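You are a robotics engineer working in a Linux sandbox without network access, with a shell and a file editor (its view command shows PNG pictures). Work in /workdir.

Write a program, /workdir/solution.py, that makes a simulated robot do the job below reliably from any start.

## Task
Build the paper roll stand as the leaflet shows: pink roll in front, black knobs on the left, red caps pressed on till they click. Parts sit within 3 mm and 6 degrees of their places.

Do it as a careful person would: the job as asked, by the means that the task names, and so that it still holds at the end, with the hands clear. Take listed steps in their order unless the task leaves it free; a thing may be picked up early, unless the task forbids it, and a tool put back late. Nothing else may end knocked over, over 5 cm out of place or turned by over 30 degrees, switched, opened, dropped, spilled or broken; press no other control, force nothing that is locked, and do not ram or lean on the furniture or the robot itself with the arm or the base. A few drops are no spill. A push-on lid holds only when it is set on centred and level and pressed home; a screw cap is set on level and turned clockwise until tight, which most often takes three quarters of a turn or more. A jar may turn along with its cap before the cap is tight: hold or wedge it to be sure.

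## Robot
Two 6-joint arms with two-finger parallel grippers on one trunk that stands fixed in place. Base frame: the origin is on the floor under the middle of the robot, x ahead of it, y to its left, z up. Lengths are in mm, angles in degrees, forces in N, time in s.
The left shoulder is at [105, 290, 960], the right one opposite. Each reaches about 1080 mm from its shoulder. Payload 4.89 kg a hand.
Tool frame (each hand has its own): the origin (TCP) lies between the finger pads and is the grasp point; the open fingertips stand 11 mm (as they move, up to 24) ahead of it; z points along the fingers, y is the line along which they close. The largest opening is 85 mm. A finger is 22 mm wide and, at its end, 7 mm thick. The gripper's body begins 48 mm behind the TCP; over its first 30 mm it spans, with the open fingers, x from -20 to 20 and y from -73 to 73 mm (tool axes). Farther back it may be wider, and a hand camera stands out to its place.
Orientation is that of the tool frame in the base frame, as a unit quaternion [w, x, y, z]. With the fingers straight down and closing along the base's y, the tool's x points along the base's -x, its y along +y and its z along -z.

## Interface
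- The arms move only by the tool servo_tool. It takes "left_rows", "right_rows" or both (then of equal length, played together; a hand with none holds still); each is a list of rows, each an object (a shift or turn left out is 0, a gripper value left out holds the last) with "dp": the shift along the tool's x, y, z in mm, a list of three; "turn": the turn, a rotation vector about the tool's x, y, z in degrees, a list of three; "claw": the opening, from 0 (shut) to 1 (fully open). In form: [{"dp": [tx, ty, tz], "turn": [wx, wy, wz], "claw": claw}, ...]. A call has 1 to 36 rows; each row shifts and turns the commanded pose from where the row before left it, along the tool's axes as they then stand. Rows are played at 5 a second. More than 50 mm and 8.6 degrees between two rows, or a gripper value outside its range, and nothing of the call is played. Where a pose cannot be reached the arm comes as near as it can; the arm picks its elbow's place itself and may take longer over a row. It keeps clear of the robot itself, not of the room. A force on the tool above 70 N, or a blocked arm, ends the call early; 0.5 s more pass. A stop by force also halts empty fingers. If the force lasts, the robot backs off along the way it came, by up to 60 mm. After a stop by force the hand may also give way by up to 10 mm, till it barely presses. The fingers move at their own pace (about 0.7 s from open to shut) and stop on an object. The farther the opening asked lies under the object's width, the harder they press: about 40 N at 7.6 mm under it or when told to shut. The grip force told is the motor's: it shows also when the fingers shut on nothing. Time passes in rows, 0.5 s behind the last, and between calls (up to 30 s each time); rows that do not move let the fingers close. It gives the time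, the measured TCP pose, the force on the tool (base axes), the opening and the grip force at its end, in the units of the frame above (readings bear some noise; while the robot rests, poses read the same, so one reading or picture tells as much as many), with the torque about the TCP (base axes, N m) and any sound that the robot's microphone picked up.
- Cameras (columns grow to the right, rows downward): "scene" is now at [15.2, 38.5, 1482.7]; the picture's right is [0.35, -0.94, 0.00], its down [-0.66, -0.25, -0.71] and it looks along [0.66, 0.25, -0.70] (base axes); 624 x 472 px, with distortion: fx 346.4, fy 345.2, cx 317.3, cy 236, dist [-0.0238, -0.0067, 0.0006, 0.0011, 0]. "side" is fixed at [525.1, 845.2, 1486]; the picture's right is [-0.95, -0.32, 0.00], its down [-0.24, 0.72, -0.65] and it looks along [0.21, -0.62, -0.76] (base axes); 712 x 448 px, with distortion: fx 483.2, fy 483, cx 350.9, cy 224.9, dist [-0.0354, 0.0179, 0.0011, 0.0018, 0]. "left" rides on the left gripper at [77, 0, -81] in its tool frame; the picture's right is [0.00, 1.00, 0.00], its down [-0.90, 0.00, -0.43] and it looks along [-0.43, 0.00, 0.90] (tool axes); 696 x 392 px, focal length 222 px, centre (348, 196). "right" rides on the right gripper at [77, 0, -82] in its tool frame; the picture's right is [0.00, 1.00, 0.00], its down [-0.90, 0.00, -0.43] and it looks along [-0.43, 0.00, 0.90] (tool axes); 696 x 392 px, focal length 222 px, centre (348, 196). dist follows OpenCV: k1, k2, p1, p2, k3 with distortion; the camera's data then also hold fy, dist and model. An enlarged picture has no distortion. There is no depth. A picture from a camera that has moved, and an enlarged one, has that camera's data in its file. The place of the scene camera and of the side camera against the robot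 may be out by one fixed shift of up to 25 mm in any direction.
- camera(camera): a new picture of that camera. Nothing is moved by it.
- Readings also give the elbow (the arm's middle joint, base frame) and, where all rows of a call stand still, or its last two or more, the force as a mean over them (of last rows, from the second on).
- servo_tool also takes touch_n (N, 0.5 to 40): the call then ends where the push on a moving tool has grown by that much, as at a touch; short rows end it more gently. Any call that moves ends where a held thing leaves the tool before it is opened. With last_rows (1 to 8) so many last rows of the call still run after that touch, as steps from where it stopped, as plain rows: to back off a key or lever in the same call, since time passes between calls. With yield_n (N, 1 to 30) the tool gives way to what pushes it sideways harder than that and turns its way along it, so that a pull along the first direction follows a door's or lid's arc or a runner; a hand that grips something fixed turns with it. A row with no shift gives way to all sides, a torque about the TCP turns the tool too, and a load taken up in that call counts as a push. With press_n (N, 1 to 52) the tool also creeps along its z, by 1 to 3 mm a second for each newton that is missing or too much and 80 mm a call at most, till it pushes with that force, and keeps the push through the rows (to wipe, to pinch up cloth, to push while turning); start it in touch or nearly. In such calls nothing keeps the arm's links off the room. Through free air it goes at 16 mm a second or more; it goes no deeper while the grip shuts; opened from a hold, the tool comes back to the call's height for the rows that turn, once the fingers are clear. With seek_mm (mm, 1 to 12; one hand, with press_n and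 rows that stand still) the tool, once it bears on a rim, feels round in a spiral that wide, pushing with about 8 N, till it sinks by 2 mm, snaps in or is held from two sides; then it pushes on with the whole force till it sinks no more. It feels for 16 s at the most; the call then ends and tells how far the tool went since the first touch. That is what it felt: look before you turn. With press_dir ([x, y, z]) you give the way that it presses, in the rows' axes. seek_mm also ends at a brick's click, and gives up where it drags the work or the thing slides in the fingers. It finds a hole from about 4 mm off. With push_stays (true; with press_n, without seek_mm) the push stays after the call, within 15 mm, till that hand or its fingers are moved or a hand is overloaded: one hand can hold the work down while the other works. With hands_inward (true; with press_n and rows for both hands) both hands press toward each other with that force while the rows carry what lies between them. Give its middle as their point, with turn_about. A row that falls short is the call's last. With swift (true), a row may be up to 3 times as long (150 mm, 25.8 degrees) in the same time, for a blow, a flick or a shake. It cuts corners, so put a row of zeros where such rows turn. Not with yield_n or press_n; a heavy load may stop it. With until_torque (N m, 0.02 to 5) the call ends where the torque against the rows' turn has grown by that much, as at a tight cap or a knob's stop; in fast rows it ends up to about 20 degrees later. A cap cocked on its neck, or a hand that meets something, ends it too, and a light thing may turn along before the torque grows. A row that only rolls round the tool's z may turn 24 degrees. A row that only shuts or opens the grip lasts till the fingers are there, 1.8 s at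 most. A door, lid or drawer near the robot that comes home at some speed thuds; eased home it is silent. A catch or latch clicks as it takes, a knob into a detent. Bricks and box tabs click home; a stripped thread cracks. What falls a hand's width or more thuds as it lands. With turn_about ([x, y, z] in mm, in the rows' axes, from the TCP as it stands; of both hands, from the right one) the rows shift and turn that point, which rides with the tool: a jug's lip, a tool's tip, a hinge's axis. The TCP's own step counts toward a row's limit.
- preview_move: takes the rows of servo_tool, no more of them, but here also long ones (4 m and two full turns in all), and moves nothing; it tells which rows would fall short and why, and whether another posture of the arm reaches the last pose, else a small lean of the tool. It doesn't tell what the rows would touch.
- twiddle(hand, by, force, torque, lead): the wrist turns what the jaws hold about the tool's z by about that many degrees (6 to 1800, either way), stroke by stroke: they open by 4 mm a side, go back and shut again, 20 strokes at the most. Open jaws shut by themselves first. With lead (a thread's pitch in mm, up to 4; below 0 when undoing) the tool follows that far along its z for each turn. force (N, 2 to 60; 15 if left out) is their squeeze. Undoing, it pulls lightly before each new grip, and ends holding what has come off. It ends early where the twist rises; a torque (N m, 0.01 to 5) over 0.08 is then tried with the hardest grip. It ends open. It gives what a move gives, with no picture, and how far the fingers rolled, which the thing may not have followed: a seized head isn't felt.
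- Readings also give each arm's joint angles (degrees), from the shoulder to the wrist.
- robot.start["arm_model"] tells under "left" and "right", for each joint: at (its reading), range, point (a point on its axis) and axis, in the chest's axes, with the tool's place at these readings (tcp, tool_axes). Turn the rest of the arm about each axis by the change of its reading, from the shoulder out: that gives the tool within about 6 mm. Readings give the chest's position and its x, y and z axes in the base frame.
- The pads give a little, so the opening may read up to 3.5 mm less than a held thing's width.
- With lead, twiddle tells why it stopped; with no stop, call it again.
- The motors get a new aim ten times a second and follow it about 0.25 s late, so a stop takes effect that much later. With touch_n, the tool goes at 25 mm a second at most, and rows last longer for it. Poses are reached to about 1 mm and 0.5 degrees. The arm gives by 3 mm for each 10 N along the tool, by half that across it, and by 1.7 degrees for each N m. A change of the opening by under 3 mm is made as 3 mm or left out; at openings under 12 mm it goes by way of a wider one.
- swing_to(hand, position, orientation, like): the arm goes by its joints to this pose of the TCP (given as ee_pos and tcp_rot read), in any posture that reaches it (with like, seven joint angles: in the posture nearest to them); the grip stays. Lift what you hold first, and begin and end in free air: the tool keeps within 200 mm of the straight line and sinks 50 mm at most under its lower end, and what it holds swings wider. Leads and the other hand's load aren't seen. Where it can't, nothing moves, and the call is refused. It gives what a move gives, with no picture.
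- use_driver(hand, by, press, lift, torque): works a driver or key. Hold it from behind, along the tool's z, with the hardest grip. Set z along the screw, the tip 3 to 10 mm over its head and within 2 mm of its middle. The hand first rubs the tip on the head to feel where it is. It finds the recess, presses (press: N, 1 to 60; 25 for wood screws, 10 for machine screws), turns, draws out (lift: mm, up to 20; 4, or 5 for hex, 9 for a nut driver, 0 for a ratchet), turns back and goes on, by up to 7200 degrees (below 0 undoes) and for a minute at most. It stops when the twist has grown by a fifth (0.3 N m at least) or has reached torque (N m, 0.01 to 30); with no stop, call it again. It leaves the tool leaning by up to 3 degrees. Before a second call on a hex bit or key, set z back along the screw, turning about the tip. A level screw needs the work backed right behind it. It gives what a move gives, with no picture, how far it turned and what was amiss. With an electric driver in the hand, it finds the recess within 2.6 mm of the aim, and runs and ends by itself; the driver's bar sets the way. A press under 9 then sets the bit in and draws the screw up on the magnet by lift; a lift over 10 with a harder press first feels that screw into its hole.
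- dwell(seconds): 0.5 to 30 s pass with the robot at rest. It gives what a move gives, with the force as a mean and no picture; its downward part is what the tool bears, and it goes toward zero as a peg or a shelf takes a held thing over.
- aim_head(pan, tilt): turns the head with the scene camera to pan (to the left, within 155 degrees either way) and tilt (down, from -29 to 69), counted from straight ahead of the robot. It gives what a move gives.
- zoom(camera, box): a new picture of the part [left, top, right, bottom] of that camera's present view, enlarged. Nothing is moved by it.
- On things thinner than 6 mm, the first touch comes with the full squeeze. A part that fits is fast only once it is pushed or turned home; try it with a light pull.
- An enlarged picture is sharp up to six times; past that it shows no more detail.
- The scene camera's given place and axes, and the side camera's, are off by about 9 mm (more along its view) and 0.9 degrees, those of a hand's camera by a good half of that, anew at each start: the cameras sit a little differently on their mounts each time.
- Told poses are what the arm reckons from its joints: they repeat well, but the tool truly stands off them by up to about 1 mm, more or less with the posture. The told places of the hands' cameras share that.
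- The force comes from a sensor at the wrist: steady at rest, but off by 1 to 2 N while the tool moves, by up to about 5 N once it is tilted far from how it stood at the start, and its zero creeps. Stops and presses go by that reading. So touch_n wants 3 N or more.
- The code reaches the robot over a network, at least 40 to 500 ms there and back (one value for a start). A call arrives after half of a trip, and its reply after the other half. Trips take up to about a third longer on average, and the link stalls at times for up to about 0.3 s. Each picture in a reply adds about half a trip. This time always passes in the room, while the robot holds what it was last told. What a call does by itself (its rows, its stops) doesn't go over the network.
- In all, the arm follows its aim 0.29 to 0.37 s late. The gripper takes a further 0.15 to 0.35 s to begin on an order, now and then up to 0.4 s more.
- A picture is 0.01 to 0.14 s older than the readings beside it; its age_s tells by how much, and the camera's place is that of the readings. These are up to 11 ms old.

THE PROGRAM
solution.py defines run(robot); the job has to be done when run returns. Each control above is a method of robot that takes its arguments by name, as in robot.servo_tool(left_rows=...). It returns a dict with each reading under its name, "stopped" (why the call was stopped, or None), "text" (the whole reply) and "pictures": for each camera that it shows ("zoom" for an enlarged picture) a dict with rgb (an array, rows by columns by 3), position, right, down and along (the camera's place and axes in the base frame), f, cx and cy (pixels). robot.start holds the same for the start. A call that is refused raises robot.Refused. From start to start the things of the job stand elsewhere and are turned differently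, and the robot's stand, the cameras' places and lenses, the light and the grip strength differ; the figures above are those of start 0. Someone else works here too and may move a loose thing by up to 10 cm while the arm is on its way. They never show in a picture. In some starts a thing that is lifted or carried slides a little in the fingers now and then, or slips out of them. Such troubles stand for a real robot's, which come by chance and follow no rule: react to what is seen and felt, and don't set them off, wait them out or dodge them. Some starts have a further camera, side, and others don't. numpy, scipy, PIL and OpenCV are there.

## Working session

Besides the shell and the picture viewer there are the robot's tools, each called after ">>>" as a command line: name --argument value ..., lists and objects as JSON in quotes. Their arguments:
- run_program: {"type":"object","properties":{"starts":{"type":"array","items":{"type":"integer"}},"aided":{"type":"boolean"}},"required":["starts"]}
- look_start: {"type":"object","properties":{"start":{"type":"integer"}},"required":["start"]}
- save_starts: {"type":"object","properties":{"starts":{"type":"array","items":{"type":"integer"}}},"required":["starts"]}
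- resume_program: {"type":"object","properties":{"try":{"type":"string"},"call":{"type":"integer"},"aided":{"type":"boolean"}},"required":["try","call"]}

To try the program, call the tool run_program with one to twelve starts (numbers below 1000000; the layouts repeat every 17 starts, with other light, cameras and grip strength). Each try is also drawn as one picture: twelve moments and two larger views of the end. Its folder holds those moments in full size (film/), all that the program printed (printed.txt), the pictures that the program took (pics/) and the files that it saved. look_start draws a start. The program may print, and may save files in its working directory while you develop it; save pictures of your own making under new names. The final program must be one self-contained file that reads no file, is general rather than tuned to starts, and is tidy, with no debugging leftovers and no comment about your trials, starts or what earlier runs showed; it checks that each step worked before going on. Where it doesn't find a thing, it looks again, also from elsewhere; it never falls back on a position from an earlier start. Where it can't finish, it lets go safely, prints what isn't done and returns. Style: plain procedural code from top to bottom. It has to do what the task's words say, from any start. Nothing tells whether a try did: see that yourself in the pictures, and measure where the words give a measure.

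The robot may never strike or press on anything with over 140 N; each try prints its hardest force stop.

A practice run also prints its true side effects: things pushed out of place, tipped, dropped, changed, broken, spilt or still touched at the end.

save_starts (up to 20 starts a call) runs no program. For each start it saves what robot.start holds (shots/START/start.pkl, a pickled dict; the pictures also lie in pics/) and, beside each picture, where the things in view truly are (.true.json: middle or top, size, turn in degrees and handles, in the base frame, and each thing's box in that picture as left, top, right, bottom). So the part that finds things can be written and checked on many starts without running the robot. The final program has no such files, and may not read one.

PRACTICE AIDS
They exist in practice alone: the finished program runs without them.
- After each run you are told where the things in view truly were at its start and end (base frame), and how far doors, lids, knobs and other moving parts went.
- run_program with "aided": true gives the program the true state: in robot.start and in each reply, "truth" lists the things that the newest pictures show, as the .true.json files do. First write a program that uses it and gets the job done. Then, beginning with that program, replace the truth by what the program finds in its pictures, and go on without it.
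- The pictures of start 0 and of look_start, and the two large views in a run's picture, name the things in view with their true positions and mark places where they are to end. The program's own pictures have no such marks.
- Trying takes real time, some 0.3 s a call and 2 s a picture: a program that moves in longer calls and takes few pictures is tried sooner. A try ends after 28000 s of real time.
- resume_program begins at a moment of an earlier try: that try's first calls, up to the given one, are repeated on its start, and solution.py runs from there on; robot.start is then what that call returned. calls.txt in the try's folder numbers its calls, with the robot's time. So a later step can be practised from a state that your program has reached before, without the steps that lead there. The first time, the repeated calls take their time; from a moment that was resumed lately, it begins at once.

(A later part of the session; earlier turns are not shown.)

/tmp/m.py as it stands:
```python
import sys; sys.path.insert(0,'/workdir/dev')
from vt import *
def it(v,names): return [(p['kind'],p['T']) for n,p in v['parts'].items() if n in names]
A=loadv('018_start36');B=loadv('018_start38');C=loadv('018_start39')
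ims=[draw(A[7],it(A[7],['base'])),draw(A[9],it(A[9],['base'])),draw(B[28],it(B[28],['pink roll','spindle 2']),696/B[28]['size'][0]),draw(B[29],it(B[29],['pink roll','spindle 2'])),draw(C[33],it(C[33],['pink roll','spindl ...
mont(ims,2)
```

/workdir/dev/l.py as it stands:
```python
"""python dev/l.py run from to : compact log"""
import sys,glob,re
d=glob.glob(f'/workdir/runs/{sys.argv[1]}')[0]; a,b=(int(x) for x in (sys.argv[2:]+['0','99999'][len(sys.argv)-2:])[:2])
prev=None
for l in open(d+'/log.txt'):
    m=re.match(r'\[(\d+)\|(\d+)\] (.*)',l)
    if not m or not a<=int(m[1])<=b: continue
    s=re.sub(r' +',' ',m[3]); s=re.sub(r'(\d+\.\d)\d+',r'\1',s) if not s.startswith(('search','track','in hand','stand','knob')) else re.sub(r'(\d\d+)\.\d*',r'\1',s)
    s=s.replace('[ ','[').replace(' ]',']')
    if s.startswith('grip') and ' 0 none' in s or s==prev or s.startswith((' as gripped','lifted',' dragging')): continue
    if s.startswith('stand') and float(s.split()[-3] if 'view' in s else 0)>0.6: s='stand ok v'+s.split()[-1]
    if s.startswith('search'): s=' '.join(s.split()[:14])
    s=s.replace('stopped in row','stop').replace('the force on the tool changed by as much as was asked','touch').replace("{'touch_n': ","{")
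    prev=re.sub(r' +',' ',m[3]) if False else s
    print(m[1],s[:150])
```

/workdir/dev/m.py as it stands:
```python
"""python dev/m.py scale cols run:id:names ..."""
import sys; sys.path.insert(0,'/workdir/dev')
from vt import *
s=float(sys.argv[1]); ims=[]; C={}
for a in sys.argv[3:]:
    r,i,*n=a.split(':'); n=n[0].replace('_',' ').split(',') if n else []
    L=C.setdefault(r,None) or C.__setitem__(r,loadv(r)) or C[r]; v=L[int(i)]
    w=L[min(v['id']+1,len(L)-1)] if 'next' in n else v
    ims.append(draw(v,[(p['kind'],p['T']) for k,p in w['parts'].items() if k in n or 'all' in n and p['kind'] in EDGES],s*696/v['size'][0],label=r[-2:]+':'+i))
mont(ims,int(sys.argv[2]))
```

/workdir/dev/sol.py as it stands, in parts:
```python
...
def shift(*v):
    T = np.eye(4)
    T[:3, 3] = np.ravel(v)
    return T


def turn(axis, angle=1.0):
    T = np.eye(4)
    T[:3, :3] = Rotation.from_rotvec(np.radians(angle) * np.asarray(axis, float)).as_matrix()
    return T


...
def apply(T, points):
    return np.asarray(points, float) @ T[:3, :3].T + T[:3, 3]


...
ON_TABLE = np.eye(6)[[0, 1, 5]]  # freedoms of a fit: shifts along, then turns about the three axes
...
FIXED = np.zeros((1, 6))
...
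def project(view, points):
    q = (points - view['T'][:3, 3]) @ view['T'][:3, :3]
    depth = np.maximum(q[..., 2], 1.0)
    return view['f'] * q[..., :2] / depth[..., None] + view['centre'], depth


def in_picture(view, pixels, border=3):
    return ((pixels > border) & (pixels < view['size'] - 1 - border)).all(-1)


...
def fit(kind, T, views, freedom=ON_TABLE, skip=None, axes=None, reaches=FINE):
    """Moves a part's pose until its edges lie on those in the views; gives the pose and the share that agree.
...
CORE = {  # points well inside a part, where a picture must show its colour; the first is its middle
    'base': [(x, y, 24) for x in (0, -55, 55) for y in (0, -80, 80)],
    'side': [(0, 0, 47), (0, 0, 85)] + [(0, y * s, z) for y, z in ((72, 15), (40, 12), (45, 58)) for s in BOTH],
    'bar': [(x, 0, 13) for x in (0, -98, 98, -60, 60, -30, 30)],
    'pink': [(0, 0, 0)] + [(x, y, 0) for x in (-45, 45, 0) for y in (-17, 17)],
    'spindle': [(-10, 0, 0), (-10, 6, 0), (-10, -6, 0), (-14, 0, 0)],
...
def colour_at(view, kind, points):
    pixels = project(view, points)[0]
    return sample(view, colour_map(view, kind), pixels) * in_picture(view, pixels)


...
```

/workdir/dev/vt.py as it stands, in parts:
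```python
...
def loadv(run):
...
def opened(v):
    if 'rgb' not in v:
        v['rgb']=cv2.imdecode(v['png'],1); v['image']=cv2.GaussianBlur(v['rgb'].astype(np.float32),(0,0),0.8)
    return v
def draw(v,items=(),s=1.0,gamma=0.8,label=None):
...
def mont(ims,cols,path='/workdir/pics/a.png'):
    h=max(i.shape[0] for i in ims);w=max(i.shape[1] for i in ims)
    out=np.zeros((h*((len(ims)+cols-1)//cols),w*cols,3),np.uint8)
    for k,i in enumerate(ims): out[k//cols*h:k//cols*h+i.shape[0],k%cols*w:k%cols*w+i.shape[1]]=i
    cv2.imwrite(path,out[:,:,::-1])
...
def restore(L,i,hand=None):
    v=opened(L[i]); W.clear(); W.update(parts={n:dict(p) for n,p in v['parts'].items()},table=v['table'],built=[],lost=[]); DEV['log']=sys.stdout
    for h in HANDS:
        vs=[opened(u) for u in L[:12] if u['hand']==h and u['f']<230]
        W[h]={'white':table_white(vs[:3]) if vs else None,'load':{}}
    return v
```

>>> run_program --starts '[112,113,114,115,117,118,128,130]'

```text
start 112: the program ran to its end; ended at 1148 s after 402 calls; force stops 0; side effects: none; picture: runs/029_start112/film.png
truly, at the start (base frame, mm): roll stand base middle [903.0, 218.0, 752.0], turned -98.0 degrees; slotted side middle [849.0, 53.0, 787.0], turned -82.0 degrees; notched bar middle [692.0, 170.0, 751.0], turned -88.0 degrees; slotted side middle [788.0, -11.0, 787.0], turned -91.0 degrees; notched bar middle [749.0, 267.0, 751.0], turned -95.0 degrees; pink bag paper roll middle [908.0, 526.0, 775.0], turned -91.0 degrees; spindle middle [742.0, 511.0, 762.0], turned 4.0 degrees; brown bag paper roll middle [906.0, 451.0, 775.0], turned -91.0 degrees; spindle middle [790.0, 515.0, 762.0], turned -175.0 degrees; spindle cap middle [797.0, -122.0, 751.0], turned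 -68.0 degrees; spindle cap middle [932.0, -58.0, 751.0], turned -161.0 degrees; blue sleeve middle [717.0, -245.0, 774.0], turned -90.0 degrees; plain tube middle [717.0, -330.0, 787.0], turned -90.0 degrees; pink sleeve middle [805.0, -245.0, 774.0], turned -90.0 degrees; plain tube middle [805.0, -330.0, 787.0], turned -90.0 degrees; spindle rest middle [766.0, 513.0, 751.0], turned 4.0 degrees
truly, at the end (base frame, mm): roll stand base middle [882.0, 242.0, 752.0], turned -97.0 degrees; slotted side middle [892.0, 326.0, 798.0], turned -97.0 degrees; notched bar middle [812.0, 251.0, 787.0], turned 83.0 degrees; slotted side middle [872.0, 160.0, 798.0], turned -97.0 degrees; notched bar middle [953.0, 234.0, 787.0], turned -97.0 degrees; pink bag paper roll middle [847.0, 246.0, 825.0], turned 174.0 degrees; spindle middle [848.0, 252.0, 826.0], turned 172.0 degrees; brown bag paper roll middle [907.0, 240.0, 813.0], turned -146.0 degrees; spindle middle [704.0, 260.0, 751.0], turned -8.0 degrees; spindle cap middle [797.0, -122.0, 751.0], turned -68.0 degrees; spindle cap middle [932.0, -58.0, 751.0], turned -161.0 degrees; spindle rest middle [765.0, 513.0, 751.0], turned 4.0 degrees; roll cradle middle [907.0, 488.0, 750.0], turned -91.0 degrees; plain tube middle [717.0, -330.0, 787.0], turned -90.0 degrees; blue sleeve middle [717.0, -245.0, 774.0], turned -90.0 degrees
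hang_roll: brown roll slipped (test)
hang_roll: there is no room to thread the brown roll
hang_roll: there is no room to thread the brown roll
hang_roll: there is no room to thread the brown roll
hang_roll: spindle 2 slipped (test)
hang_roll: spindle 2 slipped (test)
hang_roll: there is no room to thread the brown roll
hang_roll: there is no room to thread the brown roll
hang_roll: there is no room to thread the brown roll
Not finished: there is no room to thread the brown roll.  Parts not built in: brown roll, spindle 2, cap 1, cap 2

start 113: the program ran to its end; ended at 1172 s after 518 calls; force stops 0; side effects: none; picture: runs/029_start113/film.png
truly, at the start (base frame, mm): roll stand base middle [763.0, -521.0, 752.0], turned -45.0 degrees; slotted side middle [590.0, -590.0, 787.0], turned -148.0 degrees; notched bar middle [544.0, -431.0, 751.0], turned -127.0 degrees; slotted side middle [511.0, -595.0, 787.0], turned -135.0 degrees; notched bar middle [652.0, -415.0, 751.0], turned -142.0 degrees; pink bag paper roll middle [968.0, -376.0, 775.0], turned -142.0 degrees; spindle middle [806.0, -206.0, 762.0], turned -53.0 degrees; brown bag paper roll middle [909.0, -422.0, 775.0], turned -142.0 degrees; spindle middle [836.0, -245.0, 762.0], turned 128.0 degrees; spindle cap middle [477.0, -629.0, 751.0], turned -135.0 degrees; spindle cap middle [510.0, -670.0, 751.0], turned 92.0 degrees; pink sleeve middle [361.0, -778.0, 774.0], turned -135.0 degrees; green sleeve middle [423.0, -840.0, 774.0], turned -135.0 degrees
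truly, at the end (base frame, mm): roll stand base middle [661.0, -460.0, 752.0], turned -110.0 degrees; slotted side middle [689.0, -382.0, 797.0], turned -110.0 degrees; notched bar middle [728.0, -484.0, 786.0], turned 70.0 degrees; slotted side middle [633.0, -538.0, 797.0], turned -110.0 degrees; notched bar middle [594.0, -435.0, 786.0], turned 70.0 degrees; pink bag paper roll middle [628.0, -451.0, 824.0], turned 160.0 degrees; spindle middle [630.0, -446.0, 826.0], turned 160.0 degrees; brown bag paper roll middle [693.0, -471.0, 824.0], turned 160.0 degrees; spindle middle [694.0, -467.0, 826.0], turned 160.0 degrees; spindle cap middle [657.0, -571.0, 826.0], turned 160.0 degrees; spindle cap middle [510.0, -670.0, 751.0], turned 92.0 degrees; spindle rest middle [821.0, -226.0, 751.0], turned -53.0 degrees; roll cradle middle [939.0, -399.0, 750.0], turned -142.0 degrees
build_in: side 1 slipped (test)
build_in: side 2 slipped (test)
build_in: bar 1 slipped (test)
press_cap: neither hand can take cap 2 where it is to go
press_cap: cap 2 was not found
press_cap: cap 2 was not found
press_cap: cap 2 was not found
press_cap: cap 2 was not found
press_cap: cap 2 was not found
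press_cap: cap 2 was not found
press_cap: cap 2 was not found
press_cap: cap 2 was not found
Not finished: cap 2 was not found.  Parts not built in: cap 2

start 114: the program ran to its end; ended at 1360 s after 501 calls; force stops 0; side effects: none; picture: runs/029_start114/film.png
truly, at the start (base frame, mm): roll stand base middle [863.0, 204.0, 752.0], turned -3.0 degrees; slotted side middle [769.0, 36.0, 787.0], turned -85.0 degrees; notched bar middle [653.0, 201.0, 751.0], turned -91.0 degrees; slotted side middle [723.0, -18.0, 787.0], turned -85.0 degrees; notched bar middle [698.0, 227.0, 751.0], turned -83.0 degrees; pink bag paper roll middle [861.0, 463.0, 775.0], turned -81.0 degrees; spindle middle [686.0, 493.0, 762.0], turned 0.0 degrees; brown bag paper roll middle [873.0, 389.0, 775.0], turned -81.0 degrees; spindle middle [734.0, 493.0, 762.0], turned -179.0 degrees; spindle cap middle [677.0, -86.0, 751.0], turned -100.0 degrees; spindle cap middle [898.0, -40.0, 751.0], turned -90.0 degrees; spindle rest middle [710.0, 493.0, 751.0], turned 0.0 degrees; blue sleeve middle [667.0, -245.0, 774.0], turned -90.0 degrees; pink sleeve middle [755.0, -245.0, 774.0], turned -90.0 degrees; roll cradle middle [867.0, 426.0, 750.0], turned -81.0 degrees; plain tube middle [667.0, -330.0, 787.0], turned -90.0 degrees
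truly, at the end (base frame, mm): roll stand base middle [809.0, 157.0, 752.0], turned -75.0 degrees; slotted side middle [788.0, 238.0, 797.0], turned 105.0 degrees; notched bar middle [741.0, 139.0, 786.0], turned -75.0 degrees; slotted side middle [831.0, 77.0, 797.0], turned 105.0 degrees; notched bar middle [878.0, 176.0, 786.0], turned 105.0 degrees; pink bag paper roll middle [777.0, 149.0, 824.0], turned -165.0 degrees; spindle middle [776.0, 153.0, 826.0], turned -165.0 degrees; brown bag paper roll middle [843.0, 166.0, 824.0], turned -165.0 degrees; spindle middle [842.0, 171.0, 826.0], turned -165.0 degrees; spindle cap middle [804.0, 46.0, 826.0], turned -165.0 degrees; spindle cap middle [870.0, 64.0, 826.0], turned -165.0 degrees; green sleeve middle [843.0, -245.0, 774.0], turned -90.0 degrees; pink sleeve middle [755.0, -245.0, 774.0], turned -90.0 degrees; paper roll stand leaflet middle [1148.0, 162.0, 873.0], turned -80.0 degrees; blue sleeve middle [667.0, -245.0, 774.0], turned -90.0 degrees; plain tube middle [667.0, -330.0, 787.0], turned -90.0 degrees
build_in: side 2 slipped out of the fingers
build_in: side 2 slipped out of the fingers
build_in: bar 1 slipped (test)
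build_in: bar 2 slipped (test)
The stand is built.

start 115: the program ran to its end; ended at 1226 s after 537 calls; force stops 0; side effects: none; picture: runs/029_start115/film.png
truly, at the start (base frame, mm): roll stand base middle [867.0, 220.0, 752.0], turned -93.0 degrees; slotted side middle [773.0, 51.0, 787.0], turned -84.0 degrees; notched bar middle [638.0, 193.0, 751.0], turned -82.0 degrees; slotted side middle [753.0, -1.0, 787.0], turned -94.0 degrees; notched bar middle [716.0, 228.0, 751.0], turned -86.0 degrees; pink bag paper roll middle [870.0, 472.0, 775.0], turned -93.0 degrees; spindle middle [689.0, 478.0, 762.0], turned -9.0 degrees; brown bag paper roll middle [867.0, 397.0, 775.0], turned -93.0 degrees; spindle middle [737.0, 470.0, 762.0], turned 172.0 degrees; spindle cap middle [634.0, -87.0, 751.0], turned -105.0 degrees; spindle cap middle [773.0, -73.0, 751.0], turned 26.0 degrees; blue sleeve middle [667.0, -245.0, 774.0], turned -90.0 degrees; pink sleeve middle [755.0, -245.0, 774.0], turned -90.0 degrees; spindle rest middle [713.0, 474.0, 751.0], turned -9.0 degrees; plain tube middle [667.0, -330.0, 787.0], turned -90.0 degrees; plain tube middle [755.0, -330.0, 787.0], turned -90.0 degrees
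truly, at the end (base frame, mm): roll stand base middle [867.0, 220.0, 752.0], turned -93.0 degrees; slotted side middle [872.0, 303.0, 797.0], turned -93.0 degrees; notched bar middle [797.0, 224.0, 786.0], turned -93.0 degrees; slotted side middle [863.0, 137.0, 797.0], turned -93.0 degrees; notched bar middle [938.0, 216.0, 786.0], turned -93.0 degrees; pink bag paper roll middle [834.0, 222.0, 824.0], turned 177.0 degrees; spindle middle [834.0, 225.0, 826.0], turned -3.0 degrees; brown bag paper roll middle [902.0, 217.0, 824.0], turned 177.0 degrees; spindle middle [902.0, 223.0, 826.0], turned -3.0 degrees; spindle cap middle [828.0, 115.0, 826.0], turned 177.0 degrees; spindle cap middle [896.0, 113.0, 826.0], turned -3.0 degrees; paper roll stand leaflet middle [1131.0, 147.0, 873.0], turned -94.0 degrees; roll cradle middle [869.0, 435.0, 750.0], turned -92.0 degrees; plain tube middle [667.0, -330.0, 787.0], turned -90.0 degrees; spindle rest middle [713.0, 474.0, 751.0], turned -9.0 degrees; blue sleeve middle [667.0, -245.0, 774.0], turned -90.0 degrees
build_in: bar 1 slipped (test)
build_in: bar 1 is not where it was
build_in: bar 1 slipped (test)
build_in: bar 1 slipped (test)
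The stand is built.

start 117: the program ran to its end; ended at 2241 s after 962 calls; force stops 0; side effects: none; picture: runs/029_start117/film.png
truly, at the start (base frame, mm): roll stand base middle [821.0, 201.0, 752.0], turned -93.0 degrees; slotted side middle [750.0, 47.0, 787.0], turned -94.0 degrees; notched bar middle [648.0, 220.0, 751.0], turned -91.0 degrees; slotted side middle [755.0, -14.0, 787.0], turned -90.0 degrees; notched bar middle [692.0, 220.0, 751.0], turned -90.0 degrees; pink bag paper roll middle [827.0, 478.0, 775.0], turned -91.0 degrees; spindle middle [665.0, 462.0, 762.0], turned -4.0 degrees; brown bag paper roll middle [825.0, 403.0, 775.0], turned -91.0 degrees; spindle middle [713.0, 459.0, 762.0], turned 177.0 degrees; spindle cap middle [740.0, -82.0, 751.0], turned -16.0 degrees; spindle cap middle [910.0, -44.0, 751.0], turned -157.0 degrees; blue sleeve middle [667.0, -245.0, 774.0], turned -90.0 degrees; spindle rest middle [689.0, 461.0, 751.0], turned -4.0 degrees; pink sleeve middle [755.0, -245.0, 774.0], turned -90.0 degrees; plain tube middle [667.0, -330.0, 787.0], turned -90.0 degrees; plain tube middle [755.0, -330.0, 787.0], turned -90.0 degrees
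truly, at the end (base frame, mm): roll stand base middle [821.0, 201.0, 752.0], turned -93.0 degrees; slotted side middle [826.0, 283.0, 797.0], turned -93.0 degrees; notched bar middle [750.0, 205.0, 786.0], turned -93.0 degrees; slotted side middle [817.0, 118.0, 797.0], turned -93.0 degrees; notched bar middle [892.0, 196.0, 786.0], turned -93.0 degrees; pink bag paper roll middle [797.0, -49.0, 765.0], turned -123.0 degrees; spindle middle [811.0, -58.0, 764.0], turned 57.0 degrees; brown bag paper roll middle [825.0, 403.0, 775.0], turned -91.0 degrees; spindle middle [714.0, 459.0, 762.0], turned -4.0 degrees; spindle cap middle [732.0, -94.0, 751.0], turned -21.0 degrees; spindle cap middle [910.0, -44.0, 751.0], turned -157.0 degrees; pink sleeve middle [755.0, -245.0, 774.0], turned -90.0 degrees; green sleeve middle [843.0, -245.0, 774.0], turned -90.0 degrees; blue sleeve middle [667.0, -245.0, 774.0], turned -90.0 degrees; plain tube middle [755.0, -330.0, 787.0], turned -90.0 degrees; plain tube middle [843.0, -330.0, 787.0], turned -90.0 degrees
build_in: bar 2 slipped out of the fingers
build_in: bar 2 is not where it was
build_in: bar 2 is not where it was
hang_roll: pink roll slipped (test)
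hang_roll: pink roll slipped (test)
hang_roll: spindle 1 does not go through the pink roll
hang_roll: pink roll slipped (test)
hang_roll: spindle 1 does not go through the pink roll
hang_roll: spindle 1 does not go through the pink roll
hang_roll: pink roll slipped out of the fingers
hang_roll: spindle 1 does not go through the pink roll
hang_roll: spindle 1 does not go through the pink roll
Not finished: spindle 1 does not go through the pink roll.  Parts not built in: pink roll, brown roll, spindle 1, spindle 2, cap 1, cap 2

start 118: the program ran to its end; ended at 1952 s after 908 calls; force stops 0; side effects: none; picture: runs/029_start118/film.png
truly, at the start (base frame, mm): roll stand base middle [748.0, -498.0, 752.0], turned -133.0 degrees; slotted side middle [612.0, -614.0, 787.0], turned -128.0 degrees; notched bar middle [624.0, -335.0, 751.0], turned -137.0 degrees; slotted side middle [525.0, -622.0, 787.0], turned -134.0 degrees; notched bar middle [603.0, -457.0, 751.0], turned -133.0 degrees; pink bag paper roll middle [1011.0, -367.0, 775.0], turned -148.0 degrees; spindle middle [871.0, -195.0, 762.0], turned -29.0 degrees; brown bag paper roll middle [947.0, -407.0, 775.0], turned -148.0 degrees; spindle middle [913.0, -218.0, 762.0], turned 152.0 degrees; spindle cap middle [462.0, -725.0, 751.0], turned -101.0 degrees; spindle cap middle [547.0, -754.0, 751.0], turned -139.0 degrees; blue sleeve middle [298.0, -716.0, 774.0], turned -135.0 degrees; pink sleeve middle [361.0, -778.0, 774.0], turned -135.0 degrees; plain tube middle [238.0, -776.0, 787.0], turned -135.0 degrees; green sleeve middle [423.0, -840.0, 774.0], turned -135.0 degrees; plain tube middle [301.0, -838.0, 787.0], turned -135.0 degrees
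truly, at the end (base frame, mm): roll stand base middle [696.0, -447.0, 752.0], turned -119.0 degrees; slotted side middle [737.0, -375.0, 797.0], turned -119.0 degrees; notched bar middle [635.0, -413.0, 786.0], turned 61.0 degrees; slotted side middle [657.0, -520.0, 797.0], turned -119.0 degrees; notched bar middle [759.0, -482.0, 786.0], turned -119.0 degrees; pink bag paper roll middle [667.0, -433.0, 824.0], turned 151.0 degrees; spindle middle [669.0, -428.0, 826.0], turned 151.0 degrees; brown bag paper roll middle [726.0, -463.0, 824.0], turned 151.0 degrees; spindle middle [728.0, -460.0, 826.0], turned -29.0 degrees; spindle cap middle [675.0, -556.0, 826.0], turned 151.0 degrees; spindle cap middle [616.0, -524.0, 826.0], turned 151.0 degrees; spindle rest middle [893.0, -207.0, 751.0], turned -29.0 degrees; roll cradle middle [979.0, -387.0, 750.0], turned -148.0 degrees
build_in: side 1 slipped (test)
build_in: bar 2 slipped (test)
build_in: bar 2 slipped (test)
press_cap: the grip missed
press_cap: cap 1 is not where it was
centre: the pink roll does not hang in the middle
centre: the pink roll does not hang in the middle
centre: the pink roll does not hang in the middle
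centre: the pink roll does not hang in the middle
centre: the pink roll does not hang in the middle
centre: the pink roll does not hang in the middle
centre: the pink roll does not hang in the middle
centre: the pink roll does not hang in the middle
centre: the pink roll does not hang in the middle
Not finished: the pink roll does not hang in the middle.  Parts not built in: none

start 128: the program ran to its end; ended at 845 s after 328 calls; force stops 0; side effects: none; picture: runs/029_start128/film.png
truly, at the start (base frame, mm): roll stand base middle [699.0, -476.0, 752.0], turned -134.0 degrees; slotted side middle [555.0, -552.0, 787.0], turned -138.0 degrees; notched bar middle [648.0, -252.0, 751.0], turned -127.0 degrees; slotted side middle [548.0, -645.0, 787.0], turned -152.0 degrees; notched bar middle [626.0, -353.0, 751.0], turned -141.0 degrees; pink bag paper roll middle [935.0, -337.0, 775.0], turned -123.0 degrees; spindle middle [848.0, -153.0, 762.0], turned -38.0 degrees; brown bag paper roll middle [894.0, -400.0, 775.0], turned -123.0 degrees; spindle middle [886.0, -183.0, 762.0], turned 143.0 degrees; spindle cap middle [367.0, -630.0, 751.0], turned 12.0 degrees; spindle cap middle [483.0, -713.0, 751.0], turned -29.0 degrees; blue sleeve middle [263.0, -680.0, 774.0], turned -135.0 degrees; pink sleeve middle [325.0, -742.0, 774.0], turned -135.0 degrees; plain tube middle [203.0, -740.0, 787.0], turned -135.0 degrees; green sleeve middle [387.0, -805.0, 774.0], turned -135.0 degrees; plain tube middle [265.0, -803.0, 787.0], turned -135.0 degrees
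truly, at the end (base frame, mm): roll stand base middle [630.0, -426.0, 752.0], turned -134.0 degrees; slotted side middle [687.0, -366.0, 797.0], turned -134.0 degrees; notched bar middle [578.0, -377.0, 786.0], turned -134.0 degrees; slotted side middle [571.0, -485.0, 797.0], turned -134.0 degrees; notched bar middle [680.0, -475.0, 786.0], turned -134.0 degrees; pink bag paper roll middle [443.0, -614.0, 766.0], turned -179.0 degrees; spindle middle [443.0, -607.0, 764.0], turned -179.0 degrees; brown bag paper roll middle [894.0, -400.0, 775.0], turned -123.0 degrees; spindle middle [887.0, -185.0, 761.0], turned 144.0 degrees; spindle cap middle [367.0, -630.0, 751.0], turned 12.0 degrees; spindle cap middle [483.0, -713.0, 751.0], turned -29.0 degrees; pink sleeve middle [325.0, -742.0, 774.0], turned -135.0 degrees; blue sleeve middle [263.0, -680.0, 774.0], turned -135.0 degrees; green sleeve middle [387.0, -805.0, 774.0], turned -135.0 degrees; plain tube middle [265.0, -803.0, 787.0], turned -135.0 degrees; plain tube middle [203.0, -740.0, 787.0], turned -135.0 degrees
build_in: bar 2 slipped (test)
hang_roll: spindle 1 slipped (test)
hang_roll: the pink roll with spindle 1 is not where it was
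hang_roll: the pink roll with spindle 1 is not where it was
hang_roll: the pink roll with spindle 1 is not where it was
hang_roll: the pink roll with spindle 1 is not where it was
hang_roll: the pink roll with spindle 1 is not where it was
hang_roll: the pink roll with spindle 1 is not where it was
hang_roll: the pink roll with spindle 1 is not where it was
hang_roll: the pink roll with spindle 1 is not where it was
Not finished: the pink roll with spindle 1 is not where it was.  Parts not built in: pink roll, brown roll, spindle 1, spindle 2, cap 1, cap 2

start 130: the program ran to its end; ended at 2699 s after 734 calls; force stops 0; side effects: none; picture: runs/029_start130/film.png
truly, at the start (base frame, mm): roll stand base middle [763.0, -521.0, 752.0], turned -45.0 degrees; slotted side middle [590.0, -590.0, 787.0], turned -148.0 degrees; notched bar middle [544.0, -431.0, 751.0], turned -127.0 degrees; slotted side middle [511.0, -595.0, 787.0], turned -135.0 degrees; notched bar middle [652.0, -415.0, 751.0], turned -142.0 degrees; pink bag paper roll middle [968.0, -376.0, 775.0], turned -142.0 degrees; spindle middle [806.0, -206.0, 762.0], turned -53.0 degrees; brown bag paper roll middle [909.0, -422.0, 775.0], turned -142.0 degrees; spindle middle [836.0, -245.0, 762.0], turned 128.0 degrees; spindle cap middle [477.0, -629.0, 751.0], turned -135.0 degrees; spindle cap middle [510.0, -670.0, 751.0], turned 92.0 degrees; pink sleeve middle [361.0, -778.0, 774.0], turned -135.0 degrees; blue sleeve middle [298.0, -716.0, 774.0], turned -135.0 degrees; green sleeve middle [423.0, -840.0, 774.0], turned -135.0 degrees; plain tube middle [301.0, -838.0, 787.0], turned -135.0 degrees; plain tube middle [238.0, -776.0, 787.0], turned -135.0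 degrees
truly, at the end (base frame, mm): roll stand base middle [670.0, -472.0, 752.0], turned -107.0 degrees; slotted side middle [694.0, -393.0, 797.0], turned 73.0 degrees; notched bar middle [737.0, -493.0, 786.0], turned 73.0 degrees; slotted side middle [645.0, -551.0, 797.0], turned -107.0 degrees; notched bar middle [602.0, -451.0, 786.0], turned 73.0 degrees; pink bag paper roll middle [637.0, -465.0, 824.0], turned 163.0 degrees; spindle middle [638.0, -459.0, 826.0], turned -17.0 degrees; brown bag paper roll middle [701.0, -483.0, 824.0], turned 163.0 degrees; spindle middle [703.0, -477.0, 826.0], turned -17.0 degrees; spindle cap middle [671.0, -583.0, 826.0], turned 163.0 degrees; spindle cap middle [438.0, -735.0, 751.0], turned 85.0 degrees; roll cradle middle [939.0, -399.0, 750.0], turned -142.0 degrees; spindle rest middle [820.0, -225.0, 751.0], turned -52.0 degrees; paper roll stand leaflet middle [966.0, -725.0, 873.0], turned -136.0 degrees
build_in: side 1 slipped (test)
build_in: the fingers met something on their way to side 1
build_in: the fingers met something on their way to side 1
build_in: the fingers met something on their way to side 1
build_in: the fingers met something on their way to side 1
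build_in: the fingers met something on their way to side 1
build_in: side 1 slipped out of the fingers
build_in: side 2 is not where it was
build_in: side 2 slipped (test)
build_in: side 2 slipped (test)
press_cap: cap 2 is not where it was
press_cap: cap 2 cannot be got at
press_cap: neither hand can take cap 2 where it is to go
press_cap: cap 2 cannot be got at
press_cap: neither hand can take cap 2 where it is to go
press_cap: cap 2 cannot be got at
press_cap: neither hand can take cap 2 where it is to go
press_cap: cap 2 cannot be got at
press_cap: neither hand can take cap 2 where it is to go
Not finished: neither hand can take cap 2 where it is to go.  Parts not built in: cap 2
```

```bash
cd /workdir; python dev/l.py 029_start118 1150 1330 | cut -c1-130 | head -70; python dev/l.py 029_start113 880 1010 | cut -c1-130 | head -50
```

```text
1150 stand ok v110
1150 track brown roll [0.84 -0.04 0.01] [0. 0. -0.] 0.83 view 109
1150 track spindle 2 [-1.72 -0.13 0.08] [0. 0. 0.] 0.79 view 109
1150 misfits {'brown roll': 1.6, 'spindle 2': 1.7}
1160  right {6} [793. -344.4 838.3] F [2. -0.1 -1.2] w 0.0 
1166 stand ok v111
1169 stand ok v112
1169 track brown roll [0.37 0.02 0.02] [0. 0. 0.] 0.85 view 111
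1169 track spindle 2 [-1.56 -0.41 0.31] [0. 0. 0.] 0.82 view 111
1169 misfits {'brown roll': 1.9, 'spindle 2': 1.2}
1169 grip brown roll 480 4.7 [0. 4.2 11.6] z [-0.3 0.1 -0.9] room 4.8 5.4
1177 track brown roll [-0.06 -0.93 0.] [0. 0. 0.43] 0.52 view 113
1181  right {6} [728.1 -466.7 833.1] F [1.1 -0.2 0.3] w 61.0 
1184 closed 51.1 F [1.3 -0.1 0.6] 37.2
1194 stand ok v114
1197 stand ok v115
1197 track brown roll [-0.34 -0.31 -0.64] [0. 0. -0.] 0.85 view 114
1197 track spindle 2 [-0.37 0.6 -0.25] [0. 0. -0.] 0.8 view 114
1197 misfits {'brown roll': 0.8, 'spindle 2': 1.4}
1200 stand ok v116
1203 stand ok v117
1203 track pink roll [-1.89 0.45 -0.3] [0. 0. -0.] 0.87 view 116
1203 track spindle 1 [-2.09 1.28 -1.05] [0. 0. -0.] 0.81 view 116
1203 misfits {'pink roll': 1.3, 'spindle 1': 2.7}
1214  right {6} [734.8 -311.7 838.4] F [2.6 0.3 -1.] w 0.0 
1220 stand ok v118
1222 stand ok v119
1222 track pink roll [0.07 0.01 0.06] [0. 0. -0.] 0.85 view 118
1222 track spindle 1 [-2.18 -0.07 0.06] [0. 0. -0.] 0.82 view 118
1222 misfits {'pink roll': 1.4, 'spindle 1': 2.4}
1233  right {6} [735.3 -312. 839.5] F [2.5 0.7 -1.3] w 0.0 
1239 stand ok v120
1242 stand ok v121
1242 track pink roll [0.01 -0.01 0.] [0. 0. 0.] 0.87 view 120
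1242 track spindle 1 [-2.75 0.2 -0.15] [0. 0. -0.] 0.77 view 120
1242 misfits {'pink roll': 1.4, 'spindle 1': 2.8}
1253  right {6} [735.3 -312.2 838.5] F [2.6 0.5 -1.2] w 0.0 
1258 stand ok v122
1261 stand ok v123
1261 track pink roll [0.24 0.05 -0.04] [0. 0. -0.] 0.86 view 122
1261 track spindle 1 [-2.27 -0.05 0.11] [0. 0. 0.] 0.81 view 122
1261 misfits {'pink roll': 1.6, 'spindle 1': 2.4}
1272  right {6} [734.8 -311.7 839.2] F [1.9 -0.6 -0.7] w 0.0 
1273 TROUBLE the pink roll does not hang in the middle
1283 stand ok v124
1285 stand ok v125
1288 stand ok v126
1288 track pink roll [-0.01 -0.07 0.03] [0. 0. -0.] 0.9 view 125
1288 track spindle 1 [-1.97 -0.06 0.03] [0. 0. 0.] 0.86 view 125
1288 misfits {'pink roll': 1.6, 'spindle 1': 2.4}
1299  right {6} [735.9 -312.1 839.3] F [1.7 -0.5 -0.7] w 0.0 
1305 stand ok v127
1308 stand ok v128
1308 track pink roll [-0.03 0.04 -0.] [0. 0. 0.] 0.84 view 127
1308 track spindle 1 [-1.87 -0.04 0.03] [0. 0. 0.] 0.79 view 127
1308 misfits {'pink roll': 1.5, 'spindle 1': 2.3}
1318  right {6} [734.7 -311.6 838.7] F [2.5 -0.5 -0.4] w 0.0 
1324 stand ok v129
1327 stand ok v130
1327 track pink roll [0.05 -0.06 0.07] [0. 0. -0.] 0.86 view 129
1327 track spindle 1 [-2.14 0.03 -0.04] [0. 0. -0.] 0.8 view 129
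1327 misfits {'pink roll': 1.6, 'spindle 1': 2.3}
883  right {6} [473.4 -625.8 768.] F [-0.4 3.6 1.8] w 36.0 
886 closed 25.6 F [-0.4 3.7 1.8] 34.7
893 stand ok v87
893 in hand cap 1 [0.7 -0. -1.74] [-0. 0.2 -0.] 0.96 view 88
905  left {6} [732.8 -341.3 839.4] F [0.3 0.1 0.1] w 0.0 
909  right {8} [649. -594.2 831.] F [1. -1.4 1.9] w 25.6 
910  left {} [732.8 -341.3 839.5] F [0.2 0.1 0.2] w 0.0 
910 press [5.8 0.2 0.3] F [0.6 -0.3 0.5] L [0.0 0.0 0.] [-0.1 0.1 0.2] 25.6
912  left {} [732.8 -341.3 839.5] F [0.3 -0.2 0.1] w 0.0 
912 press [4.0 0.2 0.0] F [-0.2 0.2 0.4] L [0.0 0.0 0.] [0.0 0.3 0.1] 25.6
913  left {} [732.8 -341.3 839.5] F [0.2 0.1 0.2] w 0.0 
913 press [3.1 0.3 0.2] F [0.3 0.1 0.7] L [0.0 0.0 0.] [-0.1 0.1 0.2] 25.6
914  left {} [733. -341. 839.6] F [0.7 1.1 -0.1] w 0.0 
914 press [1.5 -0.2 0.3] F [1.6 0.0 0.9] L [-0.2 0.1 0.1] [-1.2 0.2 -0.1] 25.6
916  left {} [733.4 -340.6 839.4] F [0.9 3.3 0.] w 0.0 
916 press [0.7 0.0 0.6] F [3.5 -0.1 0.1] L [-0.7 0.3 -0.1] [-3.4 -0.2 0.] 25.6
917  left {} [733.6 -340.5 839.4] F [1.8 5.3 -0.1] w 0.0 
917 press [0.4 0.2 0.6] F [5.6 -0.0 -0.6] L [-0.9 0.5 -0.1] [-5.6 -0.1 -0.1] 25.6
919  left {} [733.4 -339.8 839.3] F [2.5 7.8 0.1] w 0.0 
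919 press [-0.2 0.0 0.7] F [8.6 0.1 -0.6] L [-1.5 0.0 -0.2] [-8.1 -0.3 0.1] 25.6
920  left {} [734. -340. 839.7] F [3.6 10.5 0.3] w 0.0 
920 press [-0.4 -0.2 1.1] F [11.5 -0.0 -0.8] L [-1.5 0.7 0.2] [-11.1 -0.2 0.3] 25.6
922  left {} [733.4 -340.2 839.3] F [5.1 12. 0.5] w 0.0 heard: snap
922 press [-1.2 0.2 0.8] F [13.3 -0.6 -0.4] L [-1.1 0.2 -0.2] [-13.0 0.6 0.5] 25.6
923  left {} [734.7 -337.2 839.4] F [-0.8 -1.2 -0.4] w 0.0 
930 grip cap 2 333 none
930 grip cap 2 1516 none
930 TROUBLE neither hand can take cap 2 where it is to go
952 stand ok v89
958 search cap 2 []
975 track cap 2 [0. -2.51 -1.2] [0.05 -0. 0.] 0.15 view 90
975 TROUBLE cap 2 was not found
981 stand ok v96
986 search cap 2 []
1003 track cap 2 [0. -1.9 -0.2] [0.02 -0. 0.] 0.12 view 97
1003 TROUBLE cap 2 was not found
1009 stand ok v103
```

```bash
cd /workdir; grep -n "cap" runs/029_start113/log.txt | cut -c1-150 | head -30; python dev/m.py 0.66 3 029_start113:86:cap_1,cap_2 029_start113:90:cap_2 029_start113:91:cap_2 029_start128:44:all 029_start128:46:all 029_start128:47:all; python dev/l.py 029_start128 330 520 | cut -c1-130
```

```text
14:[22|13] search cap 1 [ 477.11 -629.11  738.48] up [1. 0. 0.] [0.64 0.6  0.39 0.28 0.  ]
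15:[22|13] search cap 2 [ 993.81 -372.47  738.48] up [1. 0. 0.] [0.6  0.39 0.28 0.  ]
25:[22|13] track cap 1 [ 0. -0.  0.] [ 0. -0.  0.] 0.64 view 3
26:[22|13] track cap 2 [0.   1.25 0.98] [ 0. -0.  0.] 0.56 view 3
46:[85|32] track cap 1 [0.   0.02 0.08] [-0. -0. -0.] 0.64 view 11
314:[874|365] grip cap 1 674 0.29 [28.84  0.    6.91] z [ 0.49 -0.41 -0.77] room 5.84 5.84
315:[876|366] grip cap 1 674 0.29 [28.84  0.    6.91] z [ 0.49 -0.41 -0.77] room 5.84 5.84
316:[879|368] track cap 1 [ 0.    0.33 -2.17] [-0. -0. -0.] 0.78 view 86
319:[888|372] lifted cap 1 F [-0.3  4.   1.1] [-0.35, 0.08, -0.27]
321:[893|375] in hand cap 1 [ 0.7  -0.   -1.74] [-0.   0.2 -0. ] 0.96 view 88
343:[930|394] grip cap 2 333 none
344:[930|394] grip cap 2 1516 none
345:[930|394] grip cap 2 0 none
346:[930|394] TROUBLE neither hand can take cap 2 where it is to go
348:[958|405] search cap 2 []
349:[965|409] search cap 2 []
350:[975|413] search cap 2 []
351:[975|413] track cap 2 [ 0.   -2.51 -1.2 ] [ 0.05 -0.    0.  ] 0.15 view 90
352:[975|413] TROUBLE cap 2 was not found
354:[986|420] search cap 2 []
355:[993|424] search cap 2 []
356:[1003|428] search cap 2 []
357:[1003|428] track cap 2 [ 0.  -1.9 -0.2] [ 0.02 -0.    0.  ] 0.12 view 97
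358:[1003|428] TROUBLE cap 2 was not found
360:[1014|435] search cap 2 []
361:[1021|439] search cap 2 []
362:[1031|443] search cap 2 []
363:[1031|443] track cap 2 [ 0.   -2.59  0.  ] [ 0.03 -0.    0.  ] 0.16 view 104
364:[1031|443] TROUBLE cap 2 was not found
366:[1042|450] search cap 2 []
331  right {4} [446.9 -612.6 779.3] F [-0.2 -0.2 -2.1] w 51.5 stop 5 (right hand): touch
337 track pink roll [0.08 3.91 0.] [0. 0. 0.3] 0.77 view 33
340 grip spindle 1 2 18.4 [56. -4.8 17.9] z [-0. -0.4 -0.9] room 3.9 8
351 track spindle 1 [0.04 0.31 0.] [0. 0. 0.05] 0.74 view 34
356  right {6} [865.1 -121.9 779.1] F [-0.3 0. -0.4] w 24.1 
358 closed 15.5 F [-0.3 0.4 0.2] 30.3
364  right {} [827.1 -143.8 912.7] F [0. 0.1 -0.4] w 31.7 heard: thud
364 TEST DROP ['spindle 1'] [827.1 -143.8 912.7]
364 TROUBLE spindle 1 slipped (test)
374 stand ok v35
382 track spindle 2 [0.28 0.64 0.] [0. 0. -0.41] 0.46 view 36
382 knob 0 0 view 36
382 search spindle 1 [884 -103 762] up [0.07 0. 1.] [0.75 0.74 0.74 0.74
399 knob 0 0 view 36
399 search spindle 1 [883 -103 763] up [0.06 -0.01 1.] [0.76 0.76 0.76 0.75
416 grip spindle 1 8 14.2 [55.2 -3.9 14.7] z [0.0 -0.5 -0.8] room 5.8 8
439 track spindle 1 [0.05 0.21 -0.] [-0. -0. -0.01] 0.77 view 40
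444  right {6} [855.1 -149.7 780.9] F [0.2 -0.2 -0.1] w 26.3 
446 closed 15.5 F [0.2 0.1 0.3] 28.3
459 in hand spindle 1 [0.31 -0. 2.71] [0. 2.12 -0.] 0.8 view 42
459 in hand spindle 1 [0.03 -0. 0.02] [0.14 0.06 -0.09] 0.86 view 42
459 track pink roll [0. 0.65 0.74] [0. -0. -0.] 0.83 view 41
462 in hand spindle 1 [-0.02 0. -0.09] [-0. -0.06 0.] 0.8 view 44
462 in hand spindle 1 [0.02 -0. 0.05] [-0.02 0.06 0.] 0.85 view 44
462 track pink roll [0. 0.03 0.19] [0. -0. -0.] 0.86 view 43
468  right {5} [436. -419.6 783.] F [0.3 1.1 -1.2] w 15.5 
468 track pink roll [-14 -0.94 0.] [0. -0. -0.] 0.9 view 45
473  right {8} [437.9 -502.5 782.3] F [-0.1 1. -1.1] w 15.5 
483 track pink roll [14 0.17 0.] [-0. 0. -0.14] 0.7 view 46
483 knob 4 0.64 [-164 0.23 -3.5] view 46
499  right {6} [437. -465.8 769.7] F [0.6 1.3 -0.2] w 0.0 
506 track pink roll [0.24 0.18 0.] [0. 0. 0.12] 0.92 view 47
506 knob 0 0 view 47
506 TROUBLE the pink roll with spindle 1 is not where it was
514 stand ok v48
```

View /workdir/pics/a.png

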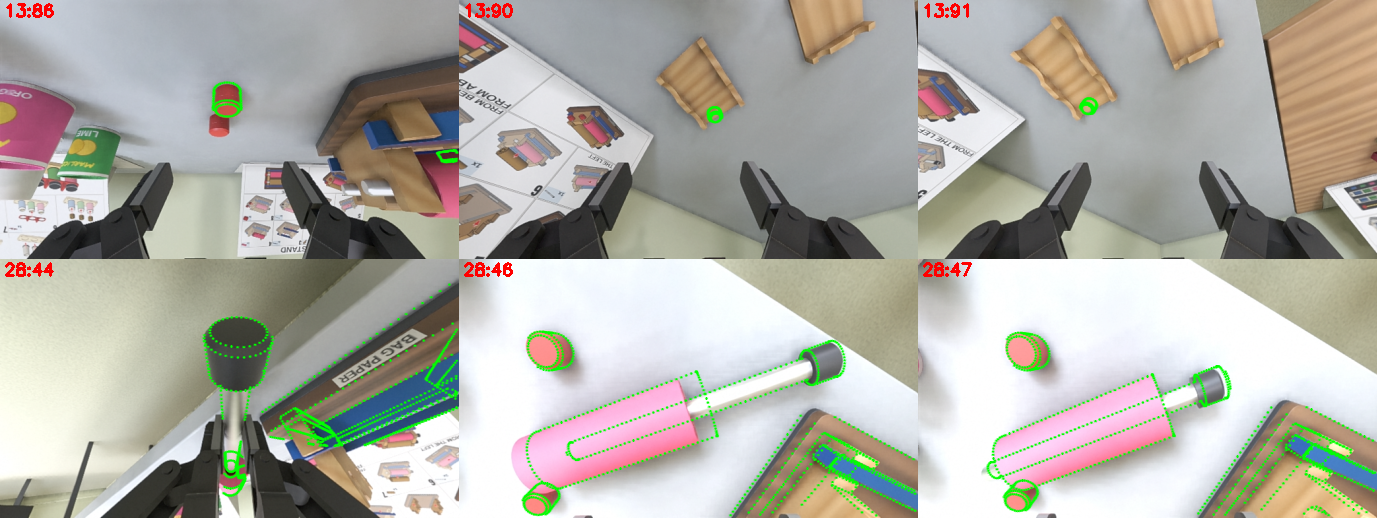

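```bash
cd /workdir; export OMP_NUM_THREADS=1; cat dev/surv.py; cat > dev/k.py <<'E'
import sys; sys.path.insert(0,'/workdir/dev')
from vt import *
L=loadv('029_start113')
v=restore(L,8); vs=[opened(u) for u in L[3:8]]
print([u['f'] for u in L[:9]])
ims=[]
for c in ((477,-629),(510,-670),(994,-372)):
    T=shift(*c,738.5)@turn(Y,-90)
    T,ag=fit('cap',T,vs,ON_TABLE,['cap 1','cap 2']); print(c,T[:3,3],ag,[colour_at(u,'cap',apply(T,CORE['cap'])).tolist() for u in vs])
    print([round(fit('cap',T,[u],FIXED,['cap 1','cap 2'],reaches=(1,))[1],2) for u in vs])
    for u in vs:
        p=project(u,apply(T,[11,0,0]))[0]
        im=draw(u,[('cap',T)] if 0 else [],4)
        x,y=np.round(p*4).astype(int)
        if in_picture(u,p):
            im=cv2.copyMakeBorder(im,120,120,120,120,0); ims.append(im[y:y+240,x:x+240])
        else: ims.append(np.zeros((240,240,3),np.uint8))
mont(ims,5)
E
python dev/k.py
```

```text
"""offline survey: python dev/surv.py runs..."""
import sys,json,os; sys.path.insert(0,'/workdir/dev')
from vt import *
import io
def truth(layout):
    things={}
    for f in glob.glob(f'/workdir/shots/{layout}/pics/*.true.json'):
        d=json.load(open(f)); d=d['things'] if isinstance(d,dict) else d
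        for t in d:
            if 'centre' in t: things[(t['name'],tuple(np.round(t['centre'])))]=t
    out=[]
    for t in things.values():
        k,T=truthT(t)
        if k in EDGES: out.append((k,T))
    return out
if __name__=='__main__':
  for r in sys.argv[1:]:
    d=glob.glob(f'/workdir/runs/{r}')[0]; L=loadv(d); n=int(d.split('start')[-1])
    views=[opened(v) for v in L[:12] if v['hand'] and v['f']<230][:3]
    hand=views[0]['hand']
    W.clear(); W.update(parts={},table=740.0,built=[],lost=[]); DEV['log']=io.StringIO()
    W[hand]={'white':table_white(views),'load':{}}
    tr=truth(n%17); tb=[T for k,T in tr if k=='base'][0]
    table=table_frame(tb); W['table frame']=table
    for kind,names in NAMES.items():
        search(kind,names,views,table[:3,3],520)
    s=[]
    for name in KIND:
        if name not in W['parts']: s.append(f'{name} MISSING'); continue
        T=pose_of(name); k=KIND[name]
        m=apply(T,CORE[k][0]); err=min([norm(apply(U,CORE[k][0])-m) for kk,U in tr if kk==k] or [-1])
        marks=np.array([colour_at(v,k,apply(T,CORE[k])) for v in views])
        share=np.sort((marks>0).mean(1))[::-1]
        if err>12 or share[1]<0.3: s.append(f'{name} err {err:.0f} at {apply(inv(table),m)[:2].round()} share {share.round(2)}')
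    print(r,'|',' ; '.join(s),flush=True)
[287.3, 444.0, 444.0, 222.0, 222.0, 222.0, 222.0, 222.0, 533.8]
(477, -629) [ 477.11 -629.1   738.5 ] 0.6445497630331753 [[0, 0, 0, 0, 0, 0, 0], [0, 0, 0, 0, 0, 0, 0], [0, 0, 0, 0, 0, 0, 0], [1, 1, 1, 1, 1, 1, 1], [1, 1, 1, 1, 1, 1, 1]]
[0.0, 0.0, 0.0, np.float64(0.54), np.float64(0.74)]
(510, -670) [ 509.84 -671.16  738.5 ] 0.7427184466019418 [[0, 0, 0, 0, 0, 0, 0], [0, 0, 0, 0, 0, 0, 0], [0, 0, 0, 0, 0, 0, 0], [1, 1, 1, 1, 1, 1, 1], [1, 1, 1, 1, 1, 1, 1]]
[0.0, 0.0, 0.0, np.float64(0.69), np.float64(0.8)]
(994, -372) [ 993.   -371.42  738.5 ] 0.5777777777777777 [[1, 1, 1, 0, 1, 1, 0], [0, 0, 0, 0, 0, 0, 0], [0, 0, 0, 0, 0, 0, 0], [0, 0, 0, 0, 0, 0, 0], [0, 0, 0, 0, 0, 0, 0]]
[np.float64(0.58), 0.0, 0.0, 0.0, 0.0]
```

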